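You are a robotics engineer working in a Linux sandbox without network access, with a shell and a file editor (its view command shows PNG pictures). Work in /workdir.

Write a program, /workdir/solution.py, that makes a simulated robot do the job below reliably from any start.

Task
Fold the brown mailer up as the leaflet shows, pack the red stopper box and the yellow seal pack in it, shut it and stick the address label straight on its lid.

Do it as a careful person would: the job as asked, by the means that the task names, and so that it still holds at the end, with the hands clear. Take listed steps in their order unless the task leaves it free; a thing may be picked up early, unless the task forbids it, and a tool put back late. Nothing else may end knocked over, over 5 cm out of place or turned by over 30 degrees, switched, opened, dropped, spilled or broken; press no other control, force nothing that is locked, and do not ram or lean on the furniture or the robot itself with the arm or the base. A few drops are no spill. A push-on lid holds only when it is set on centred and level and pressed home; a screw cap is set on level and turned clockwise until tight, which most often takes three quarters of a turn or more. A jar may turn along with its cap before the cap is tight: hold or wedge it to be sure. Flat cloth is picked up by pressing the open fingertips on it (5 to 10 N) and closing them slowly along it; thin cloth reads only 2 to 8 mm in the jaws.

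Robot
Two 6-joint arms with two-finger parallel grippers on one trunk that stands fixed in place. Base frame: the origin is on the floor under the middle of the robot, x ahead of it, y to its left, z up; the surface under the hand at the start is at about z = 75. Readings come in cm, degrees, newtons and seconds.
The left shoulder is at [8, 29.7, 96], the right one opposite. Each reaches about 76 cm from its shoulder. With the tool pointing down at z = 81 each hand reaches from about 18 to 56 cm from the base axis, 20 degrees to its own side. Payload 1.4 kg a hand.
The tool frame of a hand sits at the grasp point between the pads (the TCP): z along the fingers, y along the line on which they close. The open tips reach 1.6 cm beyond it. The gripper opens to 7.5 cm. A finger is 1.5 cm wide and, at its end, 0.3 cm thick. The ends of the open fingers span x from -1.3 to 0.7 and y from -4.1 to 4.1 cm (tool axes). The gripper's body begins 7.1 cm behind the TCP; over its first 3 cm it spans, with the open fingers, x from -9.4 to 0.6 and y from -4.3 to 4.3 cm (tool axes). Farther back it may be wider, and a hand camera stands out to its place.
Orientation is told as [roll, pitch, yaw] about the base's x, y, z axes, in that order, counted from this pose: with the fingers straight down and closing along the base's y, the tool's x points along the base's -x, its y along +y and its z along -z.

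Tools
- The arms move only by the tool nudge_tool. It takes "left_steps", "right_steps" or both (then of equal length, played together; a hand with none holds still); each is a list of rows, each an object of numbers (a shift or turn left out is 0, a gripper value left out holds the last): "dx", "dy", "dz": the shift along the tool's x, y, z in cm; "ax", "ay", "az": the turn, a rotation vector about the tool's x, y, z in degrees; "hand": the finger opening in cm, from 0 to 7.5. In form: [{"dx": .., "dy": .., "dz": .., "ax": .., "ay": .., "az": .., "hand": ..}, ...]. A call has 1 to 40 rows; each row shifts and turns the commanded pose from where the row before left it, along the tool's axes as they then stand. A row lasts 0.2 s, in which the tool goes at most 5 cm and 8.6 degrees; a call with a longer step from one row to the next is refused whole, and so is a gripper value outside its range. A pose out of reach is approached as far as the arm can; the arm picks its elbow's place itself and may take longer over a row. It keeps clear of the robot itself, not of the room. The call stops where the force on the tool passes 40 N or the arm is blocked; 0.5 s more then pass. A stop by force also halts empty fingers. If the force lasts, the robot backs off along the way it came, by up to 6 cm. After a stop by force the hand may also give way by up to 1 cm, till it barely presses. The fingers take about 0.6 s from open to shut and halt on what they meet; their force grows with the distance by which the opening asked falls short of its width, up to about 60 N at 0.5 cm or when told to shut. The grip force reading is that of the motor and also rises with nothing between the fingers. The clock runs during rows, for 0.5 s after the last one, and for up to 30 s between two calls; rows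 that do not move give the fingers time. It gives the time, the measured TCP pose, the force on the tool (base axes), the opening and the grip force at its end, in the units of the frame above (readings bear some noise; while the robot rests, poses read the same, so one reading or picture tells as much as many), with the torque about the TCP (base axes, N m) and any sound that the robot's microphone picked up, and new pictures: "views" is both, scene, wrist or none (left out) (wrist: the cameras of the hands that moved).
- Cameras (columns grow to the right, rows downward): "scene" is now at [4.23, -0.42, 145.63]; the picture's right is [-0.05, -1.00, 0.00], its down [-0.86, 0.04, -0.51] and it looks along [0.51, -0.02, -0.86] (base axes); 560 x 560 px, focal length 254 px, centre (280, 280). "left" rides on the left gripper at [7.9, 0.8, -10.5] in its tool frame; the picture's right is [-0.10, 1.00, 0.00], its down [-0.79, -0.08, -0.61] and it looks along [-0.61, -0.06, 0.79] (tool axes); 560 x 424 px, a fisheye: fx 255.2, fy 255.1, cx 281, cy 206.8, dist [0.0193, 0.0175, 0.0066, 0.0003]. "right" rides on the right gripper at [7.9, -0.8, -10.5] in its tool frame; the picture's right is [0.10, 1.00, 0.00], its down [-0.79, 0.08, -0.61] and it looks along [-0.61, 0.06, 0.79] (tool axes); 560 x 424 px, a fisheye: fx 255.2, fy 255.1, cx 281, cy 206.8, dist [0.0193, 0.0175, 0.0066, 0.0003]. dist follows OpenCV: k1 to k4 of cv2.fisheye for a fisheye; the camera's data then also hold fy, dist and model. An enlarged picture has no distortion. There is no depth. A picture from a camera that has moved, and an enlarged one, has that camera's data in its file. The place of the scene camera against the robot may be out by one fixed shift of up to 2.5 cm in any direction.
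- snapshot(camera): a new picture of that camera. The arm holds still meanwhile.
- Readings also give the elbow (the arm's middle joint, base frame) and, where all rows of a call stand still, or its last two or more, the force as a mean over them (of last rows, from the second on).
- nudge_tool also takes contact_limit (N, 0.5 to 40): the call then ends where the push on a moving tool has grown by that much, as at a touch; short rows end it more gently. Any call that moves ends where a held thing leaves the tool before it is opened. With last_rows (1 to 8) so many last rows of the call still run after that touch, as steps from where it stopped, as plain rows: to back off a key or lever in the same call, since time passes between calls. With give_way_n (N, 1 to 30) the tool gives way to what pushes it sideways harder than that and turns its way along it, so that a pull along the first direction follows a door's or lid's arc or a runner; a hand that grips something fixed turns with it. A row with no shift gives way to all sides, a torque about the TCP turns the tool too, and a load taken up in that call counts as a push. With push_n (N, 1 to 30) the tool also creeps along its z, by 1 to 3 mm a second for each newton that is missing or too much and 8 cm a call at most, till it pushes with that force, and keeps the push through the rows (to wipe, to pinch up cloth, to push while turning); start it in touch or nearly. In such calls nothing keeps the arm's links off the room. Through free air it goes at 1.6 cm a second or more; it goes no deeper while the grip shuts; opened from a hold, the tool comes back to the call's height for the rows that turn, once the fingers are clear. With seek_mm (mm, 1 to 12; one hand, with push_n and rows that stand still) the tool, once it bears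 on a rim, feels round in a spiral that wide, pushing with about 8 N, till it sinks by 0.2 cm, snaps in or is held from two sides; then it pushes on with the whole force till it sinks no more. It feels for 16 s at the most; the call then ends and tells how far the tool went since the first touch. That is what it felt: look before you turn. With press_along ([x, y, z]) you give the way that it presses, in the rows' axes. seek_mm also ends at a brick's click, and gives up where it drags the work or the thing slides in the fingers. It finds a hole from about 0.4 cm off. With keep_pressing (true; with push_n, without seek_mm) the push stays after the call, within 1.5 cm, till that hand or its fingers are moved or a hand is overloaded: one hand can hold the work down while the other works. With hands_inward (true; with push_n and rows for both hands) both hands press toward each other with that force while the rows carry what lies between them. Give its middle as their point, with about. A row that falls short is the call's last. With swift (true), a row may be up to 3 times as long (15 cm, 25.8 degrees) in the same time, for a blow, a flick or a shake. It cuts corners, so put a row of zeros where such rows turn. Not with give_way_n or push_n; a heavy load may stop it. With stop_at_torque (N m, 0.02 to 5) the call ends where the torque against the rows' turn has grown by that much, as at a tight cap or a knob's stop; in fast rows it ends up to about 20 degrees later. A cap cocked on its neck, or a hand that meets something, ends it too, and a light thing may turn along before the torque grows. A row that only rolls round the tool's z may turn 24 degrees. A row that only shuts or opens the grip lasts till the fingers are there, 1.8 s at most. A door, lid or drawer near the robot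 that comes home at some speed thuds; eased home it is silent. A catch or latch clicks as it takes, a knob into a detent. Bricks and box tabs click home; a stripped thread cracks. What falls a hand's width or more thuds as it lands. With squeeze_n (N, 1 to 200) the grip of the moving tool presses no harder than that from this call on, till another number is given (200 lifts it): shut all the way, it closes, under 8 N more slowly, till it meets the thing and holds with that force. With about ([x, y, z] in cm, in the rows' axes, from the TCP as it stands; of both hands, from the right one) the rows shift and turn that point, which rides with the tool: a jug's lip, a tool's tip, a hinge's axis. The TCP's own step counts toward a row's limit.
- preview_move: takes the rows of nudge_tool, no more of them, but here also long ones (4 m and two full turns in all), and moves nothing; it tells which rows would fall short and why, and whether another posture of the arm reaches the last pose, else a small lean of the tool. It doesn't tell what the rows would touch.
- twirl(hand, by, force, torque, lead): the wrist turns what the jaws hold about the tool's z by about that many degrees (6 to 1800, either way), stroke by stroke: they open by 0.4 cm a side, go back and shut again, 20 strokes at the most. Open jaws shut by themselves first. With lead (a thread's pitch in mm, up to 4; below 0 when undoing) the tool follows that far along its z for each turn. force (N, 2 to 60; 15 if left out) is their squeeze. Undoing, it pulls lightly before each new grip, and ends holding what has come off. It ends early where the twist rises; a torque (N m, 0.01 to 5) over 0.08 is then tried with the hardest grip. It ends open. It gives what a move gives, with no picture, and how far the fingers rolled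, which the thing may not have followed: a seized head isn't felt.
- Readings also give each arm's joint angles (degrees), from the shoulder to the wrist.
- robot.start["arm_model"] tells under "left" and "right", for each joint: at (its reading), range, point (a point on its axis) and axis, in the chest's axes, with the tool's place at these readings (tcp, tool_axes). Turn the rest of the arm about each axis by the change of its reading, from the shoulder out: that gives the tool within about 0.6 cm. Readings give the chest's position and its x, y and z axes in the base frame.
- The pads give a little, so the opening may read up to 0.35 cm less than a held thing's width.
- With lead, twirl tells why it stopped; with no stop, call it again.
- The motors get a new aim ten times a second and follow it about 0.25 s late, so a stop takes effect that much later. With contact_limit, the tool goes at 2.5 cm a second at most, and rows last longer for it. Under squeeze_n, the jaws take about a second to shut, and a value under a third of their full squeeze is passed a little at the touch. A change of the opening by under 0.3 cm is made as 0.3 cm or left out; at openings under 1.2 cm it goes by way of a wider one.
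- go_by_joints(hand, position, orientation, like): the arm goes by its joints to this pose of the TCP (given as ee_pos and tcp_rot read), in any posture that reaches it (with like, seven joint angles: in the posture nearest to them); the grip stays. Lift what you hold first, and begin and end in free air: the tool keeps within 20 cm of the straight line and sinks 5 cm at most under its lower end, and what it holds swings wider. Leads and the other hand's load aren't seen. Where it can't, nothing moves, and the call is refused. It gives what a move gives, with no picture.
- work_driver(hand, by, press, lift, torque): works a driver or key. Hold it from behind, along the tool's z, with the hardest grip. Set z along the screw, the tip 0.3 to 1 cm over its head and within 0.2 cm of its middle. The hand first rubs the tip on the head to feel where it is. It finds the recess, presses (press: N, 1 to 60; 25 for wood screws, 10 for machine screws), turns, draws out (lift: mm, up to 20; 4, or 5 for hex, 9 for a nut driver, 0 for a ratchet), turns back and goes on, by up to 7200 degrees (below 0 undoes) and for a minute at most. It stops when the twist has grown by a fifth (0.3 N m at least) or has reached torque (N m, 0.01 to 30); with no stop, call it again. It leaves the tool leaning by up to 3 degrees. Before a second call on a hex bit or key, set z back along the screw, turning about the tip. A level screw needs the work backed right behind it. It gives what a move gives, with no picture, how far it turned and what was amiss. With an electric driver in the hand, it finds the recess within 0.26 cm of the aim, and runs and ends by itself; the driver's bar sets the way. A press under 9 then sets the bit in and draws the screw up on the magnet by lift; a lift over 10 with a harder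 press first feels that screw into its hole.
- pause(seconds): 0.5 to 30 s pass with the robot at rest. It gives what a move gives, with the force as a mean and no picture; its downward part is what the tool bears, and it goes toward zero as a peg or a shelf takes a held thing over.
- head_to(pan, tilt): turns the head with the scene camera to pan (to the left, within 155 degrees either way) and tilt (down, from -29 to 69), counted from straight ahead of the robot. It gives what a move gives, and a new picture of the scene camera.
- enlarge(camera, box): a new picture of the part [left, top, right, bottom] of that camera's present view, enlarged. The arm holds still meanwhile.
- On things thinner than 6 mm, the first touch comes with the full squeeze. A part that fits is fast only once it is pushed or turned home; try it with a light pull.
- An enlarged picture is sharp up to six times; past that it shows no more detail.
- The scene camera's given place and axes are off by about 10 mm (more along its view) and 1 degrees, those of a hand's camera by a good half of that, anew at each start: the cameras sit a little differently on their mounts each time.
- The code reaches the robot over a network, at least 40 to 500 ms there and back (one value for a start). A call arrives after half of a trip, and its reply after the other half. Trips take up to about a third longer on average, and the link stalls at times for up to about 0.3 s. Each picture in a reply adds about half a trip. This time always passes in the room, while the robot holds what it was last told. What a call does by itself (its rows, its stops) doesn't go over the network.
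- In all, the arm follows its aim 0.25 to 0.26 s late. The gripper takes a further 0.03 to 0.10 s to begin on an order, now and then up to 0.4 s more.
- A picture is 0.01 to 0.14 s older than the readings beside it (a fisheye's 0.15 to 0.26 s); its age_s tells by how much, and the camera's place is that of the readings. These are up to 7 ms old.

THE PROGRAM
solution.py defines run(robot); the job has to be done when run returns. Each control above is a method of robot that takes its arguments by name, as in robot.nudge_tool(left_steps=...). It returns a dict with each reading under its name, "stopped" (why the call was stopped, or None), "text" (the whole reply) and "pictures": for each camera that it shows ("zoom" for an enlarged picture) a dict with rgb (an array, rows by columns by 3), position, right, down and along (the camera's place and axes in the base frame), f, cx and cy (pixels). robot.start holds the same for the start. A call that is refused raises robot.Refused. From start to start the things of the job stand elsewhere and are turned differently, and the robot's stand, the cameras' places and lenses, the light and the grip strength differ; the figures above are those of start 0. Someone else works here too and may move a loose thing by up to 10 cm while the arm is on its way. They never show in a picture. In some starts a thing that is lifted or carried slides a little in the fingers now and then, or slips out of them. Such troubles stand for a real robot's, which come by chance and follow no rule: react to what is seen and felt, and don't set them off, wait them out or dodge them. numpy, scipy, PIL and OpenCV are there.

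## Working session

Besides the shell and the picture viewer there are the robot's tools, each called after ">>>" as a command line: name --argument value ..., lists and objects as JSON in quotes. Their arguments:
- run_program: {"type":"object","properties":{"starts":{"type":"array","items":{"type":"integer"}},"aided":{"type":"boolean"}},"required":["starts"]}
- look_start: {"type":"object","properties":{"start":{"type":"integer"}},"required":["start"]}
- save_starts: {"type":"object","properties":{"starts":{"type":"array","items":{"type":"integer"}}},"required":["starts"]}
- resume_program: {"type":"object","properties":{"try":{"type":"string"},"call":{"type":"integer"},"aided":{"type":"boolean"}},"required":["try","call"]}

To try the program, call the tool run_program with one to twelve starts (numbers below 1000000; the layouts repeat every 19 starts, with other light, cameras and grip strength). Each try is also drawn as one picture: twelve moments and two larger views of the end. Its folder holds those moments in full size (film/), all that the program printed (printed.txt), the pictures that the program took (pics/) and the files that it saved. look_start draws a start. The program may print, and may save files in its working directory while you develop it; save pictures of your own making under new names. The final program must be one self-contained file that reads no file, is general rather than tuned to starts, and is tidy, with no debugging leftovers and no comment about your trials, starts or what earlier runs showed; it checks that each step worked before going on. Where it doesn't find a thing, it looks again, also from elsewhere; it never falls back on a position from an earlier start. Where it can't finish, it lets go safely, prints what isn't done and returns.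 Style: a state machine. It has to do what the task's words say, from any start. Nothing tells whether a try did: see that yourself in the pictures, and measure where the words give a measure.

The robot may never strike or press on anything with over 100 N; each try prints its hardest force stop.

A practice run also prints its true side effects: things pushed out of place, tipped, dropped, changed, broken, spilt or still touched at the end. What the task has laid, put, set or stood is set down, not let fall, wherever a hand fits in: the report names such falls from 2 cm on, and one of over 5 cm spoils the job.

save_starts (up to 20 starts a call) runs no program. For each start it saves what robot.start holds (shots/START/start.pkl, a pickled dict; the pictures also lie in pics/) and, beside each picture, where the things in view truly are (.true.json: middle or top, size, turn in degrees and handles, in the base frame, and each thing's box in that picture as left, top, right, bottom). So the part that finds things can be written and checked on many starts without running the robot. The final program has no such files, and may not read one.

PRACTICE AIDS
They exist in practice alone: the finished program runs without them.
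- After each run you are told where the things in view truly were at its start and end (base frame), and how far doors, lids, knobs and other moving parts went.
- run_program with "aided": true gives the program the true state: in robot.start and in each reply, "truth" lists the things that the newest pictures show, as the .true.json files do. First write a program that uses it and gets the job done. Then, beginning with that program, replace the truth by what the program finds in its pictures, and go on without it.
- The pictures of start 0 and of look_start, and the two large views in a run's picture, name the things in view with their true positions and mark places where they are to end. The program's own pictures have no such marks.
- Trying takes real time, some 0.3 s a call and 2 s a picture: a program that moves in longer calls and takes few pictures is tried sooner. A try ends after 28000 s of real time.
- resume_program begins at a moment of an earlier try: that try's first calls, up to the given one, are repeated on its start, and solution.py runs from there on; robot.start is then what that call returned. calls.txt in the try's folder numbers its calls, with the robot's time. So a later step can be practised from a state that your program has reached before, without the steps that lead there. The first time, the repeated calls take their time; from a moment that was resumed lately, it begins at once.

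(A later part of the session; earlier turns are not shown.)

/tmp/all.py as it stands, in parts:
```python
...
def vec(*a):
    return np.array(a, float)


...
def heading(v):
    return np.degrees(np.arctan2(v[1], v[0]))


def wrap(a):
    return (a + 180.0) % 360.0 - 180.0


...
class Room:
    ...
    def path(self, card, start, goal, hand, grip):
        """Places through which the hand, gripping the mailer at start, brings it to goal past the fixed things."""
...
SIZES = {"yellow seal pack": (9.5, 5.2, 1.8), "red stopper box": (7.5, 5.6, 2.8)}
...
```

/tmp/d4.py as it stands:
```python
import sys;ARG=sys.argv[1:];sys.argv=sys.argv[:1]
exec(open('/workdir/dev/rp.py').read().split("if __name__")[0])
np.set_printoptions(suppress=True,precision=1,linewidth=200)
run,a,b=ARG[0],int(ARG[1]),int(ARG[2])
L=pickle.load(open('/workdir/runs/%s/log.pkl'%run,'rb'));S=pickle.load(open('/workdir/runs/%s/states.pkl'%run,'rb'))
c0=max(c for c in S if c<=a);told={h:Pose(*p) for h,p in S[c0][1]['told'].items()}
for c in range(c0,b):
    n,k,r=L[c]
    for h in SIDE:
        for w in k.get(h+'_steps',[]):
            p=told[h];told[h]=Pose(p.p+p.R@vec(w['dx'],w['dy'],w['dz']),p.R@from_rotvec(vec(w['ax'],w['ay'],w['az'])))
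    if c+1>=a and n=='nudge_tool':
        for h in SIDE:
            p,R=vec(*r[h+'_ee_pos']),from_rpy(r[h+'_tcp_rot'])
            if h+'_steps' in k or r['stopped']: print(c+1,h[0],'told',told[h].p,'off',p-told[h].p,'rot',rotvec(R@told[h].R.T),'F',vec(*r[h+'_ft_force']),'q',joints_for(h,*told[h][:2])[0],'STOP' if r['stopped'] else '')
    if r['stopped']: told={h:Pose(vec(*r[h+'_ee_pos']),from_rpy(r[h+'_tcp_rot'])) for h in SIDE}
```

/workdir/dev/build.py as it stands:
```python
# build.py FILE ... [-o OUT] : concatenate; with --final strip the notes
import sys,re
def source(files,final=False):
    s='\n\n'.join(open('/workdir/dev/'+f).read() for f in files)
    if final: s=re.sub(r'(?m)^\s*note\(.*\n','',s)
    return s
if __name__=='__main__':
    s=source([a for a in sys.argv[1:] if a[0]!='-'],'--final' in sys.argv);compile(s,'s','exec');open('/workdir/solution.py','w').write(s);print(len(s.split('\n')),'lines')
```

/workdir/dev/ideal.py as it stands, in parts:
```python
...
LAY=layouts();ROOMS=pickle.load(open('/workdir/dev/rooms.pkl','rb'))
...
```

```bash
cd /workdir/runs; awk '($1>=334 && $1<=344)||($1>=372 && $1<=381)||($1>=407 && $1<=416)||($1>=442 && $1<=451)' 040_start24/log.txt | cut -c1-130;  grep -m1 ' T M' 040_start24/log.txt; for s in 19 27; do grep -m1 ' T M' 040_start$s/log.txt; grep -A12 'label grasp' 040_start$s/log.txt | cut -c1-130; done
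```

```text
334 label 0.89 [39.8,-40.8,15.9] 0.96
334 label grasp 35 20 6
335    . r t703 tip [35.2,-45.6,82.5] F [0.0,-2.2,-0.7] o 4.52
336    . r t704 tip [37.0,-43.1,82.3] F [-1.0,-1.6,-0.9] o 4.52
337    . r t705 tip [37.3,-42.9,82.4] F [0.7,0.4,-0.6] o 4.52
338   !! stopped stopped in row 1 (right hand): the held thing left the tool; the commanded pose is now the measured one
338    . r t709 tip [37.4,-42.9,82.8] F [0.5,-1.9,-1.7] o 0.00
339    . l t710 tip [22.2,40.0,98.4] F [1.2,-0.2,-0.1] o 0.00
339    . r t710 tip [37.6,-42.7,82.7] F [-1.6,2.4,0.3] o 0.00
340    . r t711 tip [36.5,-43.2,84.3] F [0.2,-0.3,-0.4] o 0.00
341    . r t713 tip [36.5,-43.1,88.3] F [-0.1,0.0,-0.9] o 0.00
342   T mailer [69.0,-44.2,88.3] -107.0 0
342   look 0.83 [42.8,5.9,3.4]
342 route right 3 0
343    . r t721 tip [39.4,2.6,88.2] F [1.1,0.1,1.8] o 0.00
344   T Rwing 89
344 in hand 9.13 -0.48 -0.28 0.65
372 label 0.88 [39.8,-40.8,15.9] 0.95
372 label grasp 35 20 6
373    . r t785 tip [35.3,-45.4,82.4] F [-0.4,2.4,0.8] o 4.45
374    . r t787 tip [37.1,-42.9,82.4] F [0.3,-3.6,-2.7] o 4.45
375    . r t788 tip [37.4,-43.0,82.6] F [0.3,-0.1,-0.4] o 4.45
376    . r t791 tip [37.4,-43.0,82.7] F [-0.1,0.3,-0.5] o 0.00
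377    . r t793 tip [36.5,-43.2,84.4] F [0.7,-3.7,-1.9] o 0.00
378    . r t794 tip [36.5,-43.2,88.4] F [0.6,-0.9,-1.0] o 0.00
379   look 0.83 [42.8,5.9,3.4]
379 route right 3 0
380    . r t803 tip [39.2,2.6,88.4] F [1.1,-0.4,1.0] o 0.00
381 in hand 9.30 -0.81 -0.51 0.65
407 label 0.88 [39.8,-40.8,15.9] 0.95
407 label grasp 35 20 6
408    . r t866 tip [35.4,-45.2,82.2] F [0.2,-0.1,1.0] o 4.52
409    . r t868 tip [37.2,-42.8,82.2] F [0.5,-2.3,-0.9] o 4.52
410    . r t869 tip [37.3,-42.9,82.5] F [-0.5,-0.7,-0.6] o 4.52
411    . r t872 tip [37.4,-43.0,82.7] F [0.4,-0.4,-0.2] o 0.00
412    . r t874 tip [36.4,-43.0,84.3] F [0.9,-2.2,-2.7] o 0.00
413    . r t875 tip [36.4,-42.9,88.4] F [0.9,-2.1,-2.0] o 0.00
414   T addres [40.7,-40.8,82.5] 20.0 0
414   look 0.83 [42.8,5.9,3.4]
414 route right 3 0
415    . r t883 tip [39.1,2.5,88.5] F [1.4,0.5,-0.1] o 0.00
416 in hand 9.30 -0.85 -0.38 0.65
442 label 0.91 [40.0,-40.7,18.8] 0.96
442 label grasp 35 28 6
443    . r t946 tip [35.7,-45.4,82.6] F [0.4,-3.6,-0.9] o 4.48
444    . r t947 tip [37.5,-42.8,82.2] F [-1.1,1.3,-0.1] o 4.48
445    . r t948 tip [37.6,-42.9,82.4] F [-1.0,-0.4,-1.5] o 4.48
446    . r t951 tip [37.7,-43.0,82.8] F [-0.9,-3.1,0.6] o 0.15
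447    . r t953 tip [36.8,-43.0,84.3] F [1.2,0.5,0.1] o 0.04
448    . r t954 tip [36.7,-43.0,88.5] F [2.2,-2.7,-1.4] o 0.04
449   T addres [39.7,-41.5,85.5] 20.0 33
449   look 0.83 [42.8,5.9,3.4]
449 route right 3 0
450    . r t963 tip [39.3,2.6,88.4] F [-2.2,0.0,1.1] o 0.04
451   T addres [42.5,3.7,87.4] 3.0 28
451 in hand 0.41 -0.88 -3.50 0.93
4   T M [26.0,-8.1,75.1] -18.0 0; red st [47.2,12.9,76.4] -14.0 0; yellow [35.5,28.3,75.9] -163.0 0; addres [40.5,-40.8,82.5] 17.0 0; label  [44.4,-39.6,78.7] -73.0 0; red sc [41.5,-67.0,76.7] -90.0 0
4   T M [40.1,8.4,75.1] -18.0 0; red st [49.1,37.3,76.4] -15.0 0; yellow [61.6,29.8,75.9] -156.0 0; addres [45.8,-37.6,82.5] 24.0 0; label  [49.5,-36.0,78.7] -66.0 0; red sc [46.5,-57.0,76.7] -90.0 0
297 label grasp 35 20 6
298    . r t683 tip [42.1,-42.6,82.3] F [2.6,-4.0,-0.7] o 4.44
299    . r t685 tip [43.6,-40.1,82.3] F [-0.6,-1.7,-0.1] o 4.44
300    . r t686 tip [44.2,-39.7,82.4] F [0.7,-0.2,0.1] o 4.44
301    . r t690 tip [44.4,-39.6,83.0] F [-0.1,-1.8,2.7] o 0.03
302    . r t691 tip [43.0,-40.2,84.3] F [1.8,-4.1,-1.5] o 0.03
303    . r t693 tip [43.0,-40.1,88.3] F [-0.4,0.1,0.0] o 0.03
304   T addres [44.2,-38.2,86.9] 27.0 24; mailer [73.7,-33.5,88.3] -81.0 0
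304   look 0.84 [39.4,8.5,8.8]
304 route right 3 0
305    . r t700 tip [36.0,4.7,88.6] F [-1.3,-1.6,2.3] o 0.03
306   T addres [37.6,6.2,87.3] 11.0 28; Rwing 89
306 in hand -2.45 -0.14 3.52 0.92
4   T M [43.3,-5.8,75.1] 47.0 0; red st [46.4,30.1,76.4] -48.0 0; yellow [63.4,29.9,75.9] -147.0 0; addres [45.5,-36.3,82.5] 10.0 0; label  [49.5,-35.5,78.7] -80.0 0; red sc [51.5,-62.0,76.7] -90.0 0
317 label grasp 35 20 6
318    . r t697 tip [40.6,-40.0,82.4] F [-0.2,-1.8,-0.2] o 4.49
319    . r t698 tip [42.8,-37.9,82.4] F [0.1,-2.0,-1.1] o 4.49
320    . r t704 tip [42.8,-37.9,82.6] F [-0.5,-1.1,1.2] o 0.05
321    . r t705 tip [41.9,-37.9,84.4] F [0.5,-0.7,-1.5] o 0.05
322    . r t707 tip [41.7,-37.7,88.3] F [1.4,-1.5,-1.0] o 0.05
323   T addres [44.3,-36.2,87.3] 14.0 26
323   look 0.84 [40.8,8.8,7.5]
323 route right 4 0
324    . r t713 tip [37.5,5.0,88.4] F [0.2,-2.4,2.5] o 0.05
325   T addres [39.7,6.6,87.0] 11.0 29; Rwing 89
325 in hand -0.91 -0.33 0.94 0.87
326    . r t715 tip [40.0,5.8,87.6] F [-1.5,-0.1,-1.9] o 0.05
```

```bash
cd /workdir/dev; rm -f /tmp/a.png; python - <<'E'
import pickle,numpy as np,cv2
L=pickle.load(open('/workdir/runs/040_start24/log.pkl','rb'))
ims=[L[c-1][2]['pictures']['zoom']['rgb'] for c in (334,344,451,475)]
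cv2.imwrite('/tmp/a.png',np.hstack([cv2.resize(i,(450,450)) for i in ims])[...,::-1])
E
```

```text
(no output)
```

View /tmp/a.png

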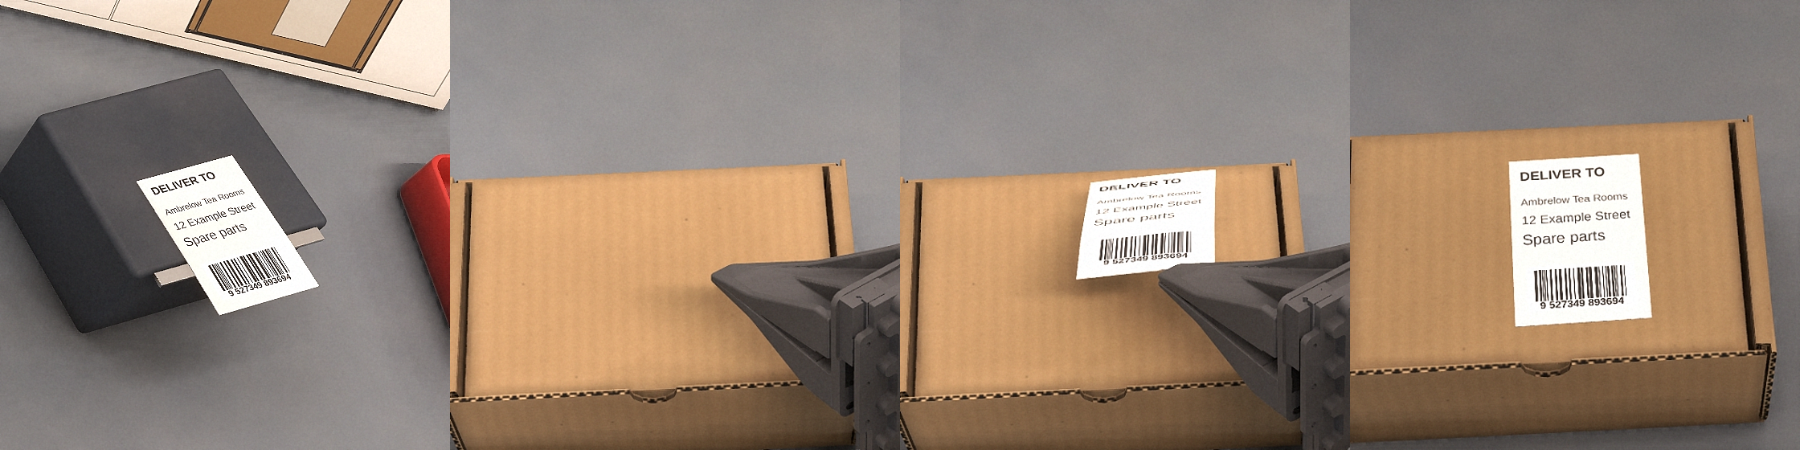

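```bash
cd /workdir/dev; awk '($1>=29 && $1<=37)' ../runs/040_start36/log.txt | cut -c1-130; python /tmp/d4.py 040_start36 30 35; cat ideal.py; python - <<'E'
import pickle,json,glob,numpy as np
for k in range(19):
    T={t['name']:t for t in json.load(open(glob.glob('/workdir/shots/%d/pics/*scene.true.json'%k)[0]))} if 0 else None
E
cat lay.py | head -20
```

```text
29 item yellow seal pack [75.5,12.6,-43.3] 1.80 1.01
29 aside yellow seal pack ('left', Grasp(lean=52, back=4, askew=12, roll=0, end=0)) [75.5,12.6,-43.3] [65.5,26.0,-3.8]
30    . l t71 tip [72.4,15.5,80.3] F [-7.8,1.3,0.7] o 7.49
31    . l t73 tip [72.7,15.5,76.3] F [4.8,0.5,-0.1] o 7.49
32    . l t74 tip [72.7,15.5,75.7] F [-3.6,0.6,1.1] o 7.49
33    . l t79 tip [72.7,15.3,75.4] F [7.8,-0.1,-1.2] o 0.00
33 TROUBLE did not get the yellow seal pack squarely
34    . l t80 tip [72.6,15.4,75.3] F [-1.7,1.0,0.6] o 0.00
35    . l t81 tip [72.6,15.4,75.3] F [-1.0,0.5,0.4] o 0.00
36    . l t83 tip [69.1,17.3,81.9] F [-4.0,0.2,-0.7] o 0.00
37    . l t88 tip [22.0,40.0,98.4] F [1.2,-0.3,1.3] o 0.00
37 == fold_back_ears 2 t 88.40
30 l told [71.6 16.1 81.3] off [-0.1  0.1 -0. ] rot [0.2 0.4 0.1] F [-7.8  1.3  0.7] q [  7.9  73.7  37.6  20.8  69.7 -14.3] 
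31 l told [71.6 16.1 76.8] off [0.1 0.1 0.5] rot [ 0.1 -0.2  0.1] F [ 4.8  0.5 -0.1] q [  7.9  78.   39.3  14.8  69.7 -14.3] 
32 l told [71.5 16.1 76.3] off [0.1 0.1 0.4] rot [ 0.1 -0.1  0.2] F [-3.6  0.6  1.1] q [  7.9  78.2  40.   13.8  69.7 -14.3] 
33 l told [71.5 16.1 76.3] off [ 0.1 -0.   0.1] rot [ 0.1 -0.6  0.1] F [ 7.8 -0.1 -1.2] q [  7.9  78.2  40.   13.8  69.7 -14.3] 
34 l told [71.6 16.1 76.4] off [-0.   0.1 -0.1] rot [0.  0.1 0. ] F [-1.7  1.   0.6] q [  8.   78.   40.6  12.8  69.9 -14.3] 
35 l told [71.6 16.1 76.4] off [-0.   0.1 -0.1] rot [-0.  0.  0.] F [-1.   0.5  0.4] q [  8.   78.   40.6  12.8  69.9 -14.3] 
"""Ideal-world dry run of the whole job: arms follow exactly, looks confirm the belief."""
import sys,pickle,time,traceback;sys.path.insert(0,'/workdir/dev')
from build import source
from lay import layouts
exec(compile(source(['fin/%s.py'%f for f in 'a_core b_shape c_arms d_plan e_eyes f_moves g_job'.split()]),'/tmp/all.py','exec'))
open('/tmp/all.py','w').write(source(['fin/%s.py'%f for f in 'a_core b_shape c_arms d_plan e_eyes f_moves g_job'.split()]))
from guard import body_room,arm_room
VERB=0
def fmt(a): return ' '.join('%.1f'%x if isinstance(x,(float,np.floating)) else str(np.round(x,1).tolist()).replace(' ','') if isinstance(x,np.ndarray) else str(x) for x in a)
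def note(*a):
    if VERB or a[0] in ('stations','aside','shove','TROUBLE','label grasp') or (a[0]=='route' and a[3]>1.5): print('    ',fmt(a))
class Ideal:
    class Refused(Exception): pass
    def __init__(s,r):
        s.cmd={h:Pose(vec(*r[h+'_ee_pos']),from_rpy(r[h+'_tcp_rot'])) for h in SIDE};s.open={h:7.5 for h in SIDE};s.t=0;s.job=None;s.low={};s.width=None;s.start=s.reply();s.calls=0
    def reply(s):
        r={'time':s.t,'stopped':None}
        for h in SIDE:
            p,R=s.cmd[h][:2];r.update({h+'_ee_pos':p.tolist(),h+'_tcp_rot':Rotation.from_matrix(R@DOWN).as_euler('xyz',degrees=True).tolist(),h+'_opening':max(s.open[h],s.width[1] if s.width and s.width[0]==h else .22),h+'_joint angles':[0]*7})
        return r
    def worst(s,k,v):
        fr=[f.name for f in traceback.extract_stack() if f.filename=='/tmp/all.py' and f.name not in('call','play','move','go','work','run','reach')]
        key=(k,'/'.join(fr[:3]));s.low[key]=min(s.low.get(key,99),v)
    def nudge_tool(s,left_steps=None,right_steps=None,**k):
        rows={h:r for h,r in (('left',left_steps),('right',right_steps)) if r};n=len(next(iter(rows.values())));s.t+=.2*n+.5+.3;s.calls+=1
        assert n<=40 and all(len(r)==n for r in rows.values())
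        for i in range(n):
            for h,rr in rows.items():
                w=rr[i];p,R=s.cmd[h][:2];dp=vec(*[w.get(k,0) for k in ('dx','dy','dz')]);dr=vec(*[w.get(k,0) for k in ('ax','ay','az')])
                assert np.linalg.norm(dp)<=5 and np.linalg.norm(dr)<=8.6 and 0<=w.get('hand',0)<=7.5,w
                s.cmd[h]=Pose(p+R@dp,R@from_rotvec(dr));s.open[h]=w.get('hand',s.open[h])
                q,room=joints_for(h,*s.cmd[h][:2]);b=arm_balls(h,q,s.open[h])
                if room<2: s.worst('J'+h[0],room)
                o=own_room(*b,h)
                if o<-1.5: s.worst('body'+h[0],o)
                if s.job.room:
                    c=s.job.room.clearance(*b)
                    if c<.8: s.worst('fixed'+h[0],c)
                    for nm,it in s.job.items.items():
                        if not (s.job.load and s.job.load[0]==nm) and not any(f.name in('pick','set_down','set_on_table','put_in') for f in traceback.extract_stack()):
                            c=(cdist(b[0],item_points(it)).min(1)-b[1]).min()
                            if c<-.2: s.worst(nm[:3]+h[0],c)
            g=gap(*[pose_balls(h,opened(s.cmd[h],s.open[h])) for h in SIDE])
            if g<1: s.worst('arms',g)
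        return s.reply()
LAY=layouts();ROOMS=pickle.load(open('/workdir/dev/rooms.pkl','rb'))
class Mock(Job):
    def survey(s):
        T=s.T;m=T['brown mailer'];s.room=None;s.shape=Shape(vec(*m['centre'][:2],75),turn(EZ,m['yaw']+90),{})
        s.eyes.sight=lambda *a:1
        for h in SIDE: s.sight(h)
        s.items={n:Item(vec(*T[n]['centre'][:2],wrap(2*T[n]['yaw'])/2),SIZES[n]) for n in SIZES};l=T['address label'];s.lab=lab=vec(*l['centre'][:2],wrap(l['yaw']+90))
        if s.k in ROOMS: s.room=Room(s.arms,*ROOMS[s.k])
        else:
            feeder=vec(*put(vec(4.15,0,0),lab)[:2],lab[2]);s.room=Room(s.arms,rectangle({11:29,16:31,9:24}.get(s.k,17.5),84,-60,42),np.vstack([block_points(feeder,feeder[2],FEEDER),put(corners(LABEL,FEEDER[2]),lab)]))
        s.eyes.search=lambda f:lab;s.eyes.label_at=lambda *a:((0,0,0),.9 if s.arms.opening('right')<.3 and s.arms.aim('right').p[1]>-25 or s.stuck else 0);s.stuck=0
        t=time.time();s.plan();print('     plan %.1fs'%(time.time()-t));return s.fold_back_ears
    def look(s,ranges=()):
        s.arms.robot.t+=2
        c=s.room.clearance(put(s.card(),s.place)) if s.room else 9
        if c<1: s.arms.robot.worst('card',c)
    def find(s,n): s.arms.robot.t+=2;return s.items[n]
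    def pick(s,n,h,g):
        g0=s.arms.grip
        def grip(*a): s.arms.robot.width=(h,s.items[n].size[1]);g0(*a)
        s.arms.grip=grip;super().pick(n,h,g);s.arms.grip=g0
    def set_down(s,*a): super().set_down(*a);s.arms.robot.width=None
    def seat_tabs(s,h,c): s.arms.clicks+=1;super().seat_tabs(h,c)
    def take_label(s): r=super().take_label();s.stuck=1;return r
    def tuck_in(s,h):
        p=s.arms.point;side=s.side('right');s.arms.point=lambda *a:side.at(*tuck_spot(sys._getframe(1).f_locals['lid'])) if 'lid' in sys._getframe(1).f_locals else p(*a);super().tuck_in(h);s.arms.point=p
    def scoop_front_wall(s): super().scoop_front_wall()
if __name__=='__main__':
    VERB='-v' in sys.argv
    for k in [int(a) for a in sys.argv[1:] if a[0]!='-'] or range(19):
        t0=time.time();R=Ideal(pickle.load(open('/workdir/shots/%d/start.pkl'%k,'rb')));J=Mock(R);R.job=J;J.T=LAY[k];J.k=k;print('== layout',k,flush=True)
        try: J.run()
        except Exception: traceback.print_exc()
        print('     t %.0f calls %d cpu %.0f'%(R.t,R.calls,time.time()-t0),'; '.join('%s %s %.1f'%(*a,v) for a,v in R.low.items()),flush=True)
import json,glob,numpy as np
def layouts():
    out={}
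    for s in range(19):
        T={}
        for f in glob.glob('/workdir/shots/%d/pics/*.true.json'%s):
            t=json.load(open(f));t=t if type(t)==list else t.get('things',t)
            for x in t: T[x['name']]=x
        out[s]=T
    return out
```

```bash
cd /workdir/dev; cat > /tmp/l1.py <<'E'
import sys;sys.path.insert(0,'/workdir/dev');sys.argv=['x']
from ideal import *
for k in range(19):
    T=LAY[k];o=[]
    for n in SIZES:
        c=vec(*T[n]['centre'][:2]);d=c-(6,30);o.append('%s (%.0f,%.0f) r %.1f off %4.0f'%(n[:3],*c,np.linalg.norm(d),wrap(2*(T[n]['yaw']-heading(d)))/2))
    l=T['address label'];m=T['brown mailer'];O=ROOMS[k][0] if k in ROOMS else None
    print(k,' | '.join(o),'| label (%.0f,%.0f) %d'%(*l['centre'][:2],wrap(l['yaw']+90)),'| table',None if O is None else np.round([O[0,0],O[2,0],O[2,1]]).tolist())
E
python /tmp/l1.py; python ideal.py 2>&1 | grep -v 'route\|plan' | cut -c1-230
```

```text
0 yel (62,30) r 55.6 off   24 | red (49,37) r 43.7 off  -25 | label (46,-38) 24 | table [20.0, 88.0, 50.0]
1 yel (56,44) r 52.3 off  -23 | red (39,44) r 36.2 off   79 | label (57,-29) -24 | table [26.0, 88.0, 54.0]
2 yel (39,33) r 33.2 off  -20 | red (24,29) r 17.8 off  -45 | label (34,-35) 30 | table [16.0, 84.0, 44.0]
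3 yel (40,37) r 34.4 off   17 | red (56,21) r 50.4 off   21 | label (56,-36) -22 | table [20.0, 88.0, 44.0]
4 yel (55,39) r 50.0 off   58 | red (40,37) r 34.8 off  -36 | label (58,-20) -35 | table [25.0, 88.0, 53.0]
5 yel (36,28) r 29.5 off   20 | red (47,13) r 44.6 off    9 | label (40,-41) 17 | table [16.0, 84.0, 38.0]
6 yel (52,33) r 46.6 off   40 | red (21,22) r 17.0 off  -52 | label (51,-23) -11 | table [16.0, 84.0, 49.0]
7 yel (64,24) r 58.6 off   79 | red (31,26) r 25.7 off  -42 | label (51,-42) 8 | table [16.0, 84.0, 39.0]
8 yel (63,30) r 57.4 off   33 | red (46,30) r 40.4 off  -48 | label (46,-36) 11 | table [26.0, 88.0, 44.0]
9 yel (71,26) r 65.5 off  -38 | red (50,30) r 43.5 off  -14 | label (41,-40) -1 | table [26.0, 88.0, 38.0]
10 yel (43,25) r 37.7 off   12 | red (48,14) r 44.7 off   -7 | label (47,-43) -25 | table [20.0, 88.0, 34.0]
11 yel (52,34) r 45.9 off    9 | red (69,27) r 63.2 off   58 | label (38,-38) 23 | table [25.0, 88.0, 48.0]
12 yel (62,17) r 57.4 off  -68 | red (40,24) r 34.3 off   -3 | label (51,-35) 9 | table [20.0, 88.0, 34.0]
13 yel (24,38) r 19.9 off  -85 | red (43,38) r 38.1 off  -13 | label (49,-22) -10 | table [16.0, 84.0, 49.0]
14 yel (50,22) r 44.4 off  -58 | red (36,31) r 29.9 off  -19 | label (53,-28) -6 | table [20.0, 88.0, 43.0]
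15 yel (51,47) r 47.8 off   78 | red (24,46) r 24.5 off  -73 | label (36,-29) -5 | table [16.0, 84.0, 54.0]
16 yel (66,36) r 60.5 off  -34 | red (48,33) r 41.8 off   -9 | label (50,-36) 14 | table [30.0, 88.0, 44.0]
17 yel (76,12) r 71.9 off  -30 | red (53,23) r 47.7 off   13 | label (59,-33) -17 | table [30.0, 88.0, 38.0]
18 yel (47,26) r 41.3 off  -62 | red (58,18) r 53.5 off   25 | label (42,-41) -15 | table [16.0, 85.0, 39.0]
== layout 0
     stations [43.0,5.0,0.0] [36.0,0.0,0.0] [44.0,5.0,0.0] [37.0,1.0,0.0] [43.0,8.0,0.0]
     label grasp 35 20 6
Done. The label lies 0 degrees off straight.
     t 819 calls 241 cpu 8 fixedr stick_label/take_label/grip -0.0; fixedr stick_label/take_label 0.3
== layout 1
     stations [42.0,3.0,0.0] [37.0,0.0,0.0] [44.0,5.0,0.0] [40.0,0.0,0.0] [44.0,5.0,0.0]
     shove (('back', 1), ('front', -1)) [35.0,2.0,0.0]
     label grasp 35 20 6
Done. The label lies 0 degrees off straight.
     t 825 calls 239 cpu 8 fixedr stick_label/take_label/grip 0.2; fixedr stick_label/take_label 0.3
== layout 2
     stations [43.0,2.0,0.0] [36.0,1.0,0.0] [44.0,5.0,0.0] [39.0,1.0,0.0] [47.0,8.0,0.0]
     aside yellow seal pack ('left', Grasp(lean=30, back=0, askew=0, roll=0, end=0)) [39.1,32.8,-15.0] [35.5,36.5,12.4]
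     label grasp 35 28 6
Done. The label lies 0 degrees off straight.
     t 864 calls 260 cpu 10 bodyl pack/put_in/pick -1.7; fixedr stick_label/take_label/grip 0.0; fixedr stick_label/take_label 0.5
== layout 3
     stations [43.0,2.0,0.0] [37.0,0.0,0.0] [44.0,5.0,0.0] [40.0,0.0,0.0] [44.0,5.0,0.0]
     shove (('front', 1), ('back', -1)) [35.0,2.0,0.0]
     aside red stopper box ('left', Grasp(lean=30, back=0, askew=0, roll=0, end=0)) [55.6,21.3,11.0] [61.0,26.0,-24.2]
     label grasp 35 20 6
Done. The label lies 0 degrees off straight.
     t 854 calls 249 cpu 8 Jl park/travel 0.9; fixedr stick_label/take_label/grip 0.0; fixedr stick_label/take_label 0.2
== layout 4
     stations [43.0,2.0,0.0] [34.0,0.0,0.0] [44.0,5.0,0.0] [35.0,1.0,0.0] [44.0,5.0,0.0]
     label grasp 35 20 6
Done. The label lies 0 degrees off straight.
     t 818 calls 240 cpu 8 fixedr stick_label/take_label/grip 0.0; fixedr stick_label/take_label 0.2
== layout 5
     stations [43.0,2.0,0.0] [37.0,0.0,0.0] [44.0,5.0,0.0] [40.0,0.0,0.0] [44.0,6.0,0.0]
     aside yellow seal pack ('left', Grasp(lean=30, back=0, askew=0, roll=0, end=0)) [35.5,28.3,17.0] [32.5,33.5,27.5]
     aside red stopper box ('left', Grasp(lean=30, back=0, askew=0, roll=0, end=0)) [47.2,12.9,-14.0] [58.0,24.5,-6.0]
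     label grasp 42 28 6
Done. The label lies 0 degrees off straight.
     t 857 calls 260 cpu 8 fixedr stick_label/take_label/grip 0.1; fixedr stick_label/take_label 0.3
== layout 6
     stations [40.0,5.0,0.0] [37.0,2.0,5.0] [44.0,5.0,0.0] [39.0,3.0,5.0] [43.0,5.0,-5.0]
     aside red stopper box ('left', Grasp(lean=-12, back=0, askew=0, roll=-10, end=0)) [20.7,21.5,-82.0] [25.0,38.0,62.8]
     label grasp 42 20 2
Done. The label lies 0 degrees off straight.
     t 835 calls 250 cpu 19 fixedr stick_label/take_label/grip -0.0; fixedr stick_label/take_label 0.2
== layout 7
     stations [43.0,2.0,0.0] [37.0,0.0,0.0] [44.0,5.0,0.0] [40.0,0.0,0.0] [44.0,5.0,0.0]
     aside red stopper box ('left', Grasp(lean=30, back=0, askew=0, roll=0, end=0)) [31.4,26.4,-50.0] [29.5,32.0,44.9]
     aside yellow seal pack ('left', Grasp(lean=38, back=0, askew=-22, roll=0, end=0)) [64.3,23.8,73.0] [64.0,24.5,-5.4]
     label grasp 35 20 6
Done. The label lies 0 degrees off straight.
     t 845 calls 251 cpu 9 fixedr stick_label/take_label/grip -0.1; fixedr stick_label/take_label 0.2
== layout 8
     stations [43.0,2.0,0.0] [37.0,0.0,0.0] [44.0,5.0,0.0] [40.0,0.0,0.0] [44.0,8.0,0.0]
     shove (('back', 1), ('front', -1)) [35.0,2.0,0.0]
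     aside red stopper box ('left', Grasp(lean=30, back=0, askew=0, roll=0, end=0)) [46.4,30.1,-48.0] [47.5,35.0,-33.1]
     label grasp 35 20 6
Done. The label lies 0 degrees off straight.
     t 869 calls 258 cpu 9 fixedr stick_label/take_label 0.1; fixedr stick_label/take_label/grip -0.2
== layout 9
     stations [43.0,2.0,0.0] [37.0,0.0,0.0] [44.0,5.0,0.0] [40.0,0.0,0.0] [44.0,5.0,0.0]
     aside red stopper box ('left', Grasp(lean=30, back=0, askew=0, roll=0, end=0)) [49.5,30.2,-14.0] [50.5,33.5,-35.5]
     aside yellow seal pack ('left', Grasp(lean=52, back=0, askew=0, roll=0, end=0)) [71.4,25.8,-42.0] [67.0,26.0,-3.8]
     label grasp 35 20 6
Done. The label lies 0 degrees off straight.
     t 838 calls 251 cpu 8 fixedr stick_label/take_label/grip -0.1; fixedr stick_label/take_label 0.2
== layout 10
     stations [43.0,2.0,0.0] [37.0,0.0,0.0] [44.0,5.0,0.0] [40.0,0.0,0.0] [44.0,5.0,0.0]
     aside yellow seal pack ('left', Grasp(lean=30, back=0, askew=0, roll=0, end=0)) [43.4,25.2,5.0] [58.0,26.0,-4.4]
     aside red stopper box ('left', Grasp(lean=30, back=0, askew=0, roll=0, end=0)) [47.5,13.5,-29.0] [25.0,21.5,-64.1]
     aside red stopper box ('left', Grasp(lean=30, back=0, askew=0, roll=0, end=0)) [25.0,21.5,-64.1] None
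     aside red stopper box ('left', Grasp(lean=30, back=0, askew=0, roll=0, end=0)) [25.0,21.5,-64.1] None
     aside red stopper box ('left', Grasp(lean=30, back=0, askew=0, roll=0, end=0)) [25.0,21.5,-64.1] None
     label grasp 35 20 6
Done. The label lies 0 degrees off straight.
     t 861 calls 260 cpu 8 fixedr stick_label/take_label/grip 0.2; fixedr stick_label/take_label 0.3
== layout 11
     stations [43.0,4.0,0.0] [36.0,1.0,0.0] [44.0,5.0,0.0] [39.0,3.0,0.0] [48.0,6.0,5.0]
     aside yellow seal pack ('left', Grasp(lean=30, back=0, askew=0, roll=0, end=0)) [51.8,33.5,13.0] [53.5,35.0,-34.0]
     aside red stopper box ('left', Grasp(lean=45, back=0, askew=0, roll=-10, end=0)) [69.1,27.0,55.0] [67.0,27.5,-2.3]
     label grasp 35 28 6
Done. The label lies 0 degrees off straight.
     t 866 calls 260 cpu 10 card raise_front_wall 0.8; card fold_front_ears 0.8; card fold_front_ears/haul/take 0.8; fixedr stick_label/take_label/grip 0.4; fixedr stick_label/take_label 0.5
== layout 12
     stations [43.0,2.0,0.0] [37.0,0.0,0.0] [44.0,5.0,0.0] [40.0,0.0,0.0] [42.0,5.0,0.0]
     shove (('wing', -1), ('wing', 1)) [43.5,7.0,-122.1]
     aside yellow seal pack ('left', Grasp(lean=52, back=0, askew=0, roll=0, end=0)) [62.0,17.2,-81.0] [62.5,24.5,-5.6]
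     aside red stopper box ('left', Grasp(lean=30, back=0, askew=0, roll=0, end=0)) [39.8,24.2,-13.0] [32.5,29.0,17.8]
     shove (('front', 1), ('wing', -1)) [35.0,2.0,0.0]
     aside red stopper box ('left', Grasp(lean=30, back=0, askew=0, roll=0, end=0)) [32.5,29.0,17.8] [50.5,30.5,-19.4]
     label grasp 35 20 6
Done. The label lies 0 degrees off straight.
     t 955 calls 287 cpu 12 fixedr stick_label/take_label/grip -0.2; fixedr stick_label/take_label 0.2
== layout 13
     stations [39.0,6.0,-5.0] [37.0,3.0,0.0] [44.0,5.0,0.0] [38.0,4.0,0.0] [41.0,6.0,-5.0]
     label grasp 35 20 6
Done. The label lies 0 degrees off straight.
     t 832 calls 249 cpu 31 card raise_front_wall 0.6; card fold_front_ears 0.6; card fold_front_ears/haul/take 0.6; fixedr stick_label/take_label/grip 0.0; fixedr stick_label/take_label 0.2
== layout 14
     stations [42.0,2.0,0.0] [37.0,0.0,0.0] [44.0,5.0,0.0] [40.0,0.0,0.0] [43.0,5.0,0.0]
     aside yellow seal pack ('left', Grasp(lean=30, back=0, askew=0, roll=0, end=0)) [49.7,22.2,-68.0] [58.0,24.5,-6.0]
     aside red stopper box ('left', Grasp(lean=30, back=0, askew=0, roll=0, end=0)) [35.9,31.1,-17.0] [34.0,35.0,30.1]
     label grasp 42 20 6
Done. The label lies 0 degrees off straight.
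     t 826 calls 251 cpu 8 fixedr stick_label/take_label/grip -0.2; fixedr stick_label/take_label 0.3
== layout 15
     stations [40.0,8.0,10.0] [36.0,3.0,5.0] [44.0,5.0,0.0] [36.0,3.0,5.0] [46.0,14.0,5.0]
     shove (('back', 1), ('front', -1)) [35.0,4.0,5.0]
     aside yellow seal pack ('left', Grasp(lean=30, back=0, askew=0, roll=0, end=0)) [50.8,46.7,-82.0] [49.0,47.0,21.6]
     label grasp 35 28 6
Done. The label lies 0 degrees off straight.
     t 872 calls 258 cpu 15 fixedr stick_label/take_label/grip 0.2; fixedr stick_label/take_label 0.5
== layout 16
     stations [43.0,2.0,0.0] [37.0,0.0,0.0] [44.0,5.0,0.0] [40.0,0.0,0.0] [44.0,5.0,-5.0]
     shove (('wing', 1), ('wing', -1)) [35.0,2.0,0.0]
     aside red stopper box ('left', Grasp(lean=30, back=0, askew=0, roll=0, end=0)) [47.7,32.6,-5.0] [47.5,35.0,-33.1]
     label grasp 42 20 2
Done. The label lies 0 degrees off straight.
     t 847 calls 249 cpu 8 fixedr stick_label/take_label/grip -0.2; fixedr stick_label/take_label 0.2
== layout 17
     stations [43.0,2.0,0.0] [37.0,0.0,0.0] [44.0,5.0,0.0] [40.0,0.0,0.0] [44.0,5.0,0.0]
     aside yellow seal pack ('left', Grasp(lean=52, back=3, askew=12, roll=0, end=0)) [75.7,12.2,-44.0] [67.0,24.5,-5.2]
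     aside red stopper box ('left', Grasp(lean=30, back=0, askew=0, roll=0, end=0)) [53.2,23.1,5.0] [53.5,32.0,-17.6]
     label grasp 35 20 6
Done. The label lies 0 degrees off straight.
     t 863 calls 260 cpu 8 fixedr stick_label/take_label/grip 0.2; fixedr stick_label/take_label 0.4
== layout 18
     stations [43.0,2.0,0.0] [37.0,0.0,0.0] [44.0,5.0,0.0] [40.0,0.0,0.0] [44.0,5.0,0.0]
     shove (('back', 1), ('front', -1)) [35.0,2.0,0.0]
     aside yellow seal pack ('left', Grasp(lean=30, back=0, askew=0, roll=0, end=0)) [47.1,26.1,-67.0] [50.5,33.5,-35.5]
     aside red stopper box ('left', Grasp(lean=30, back=0, askew=0, roll=0, end=0)) [58.0,17.6,12.0] [61.0,24.5,-5.7]
     label grasp 35 20 6
Done. The label lies 0 degrees off straight.
     t 864 calls 259 cpu 8 fixedr stick_label/take_label/grip 0.0; fixedr stick_label/take_label 0.2
```

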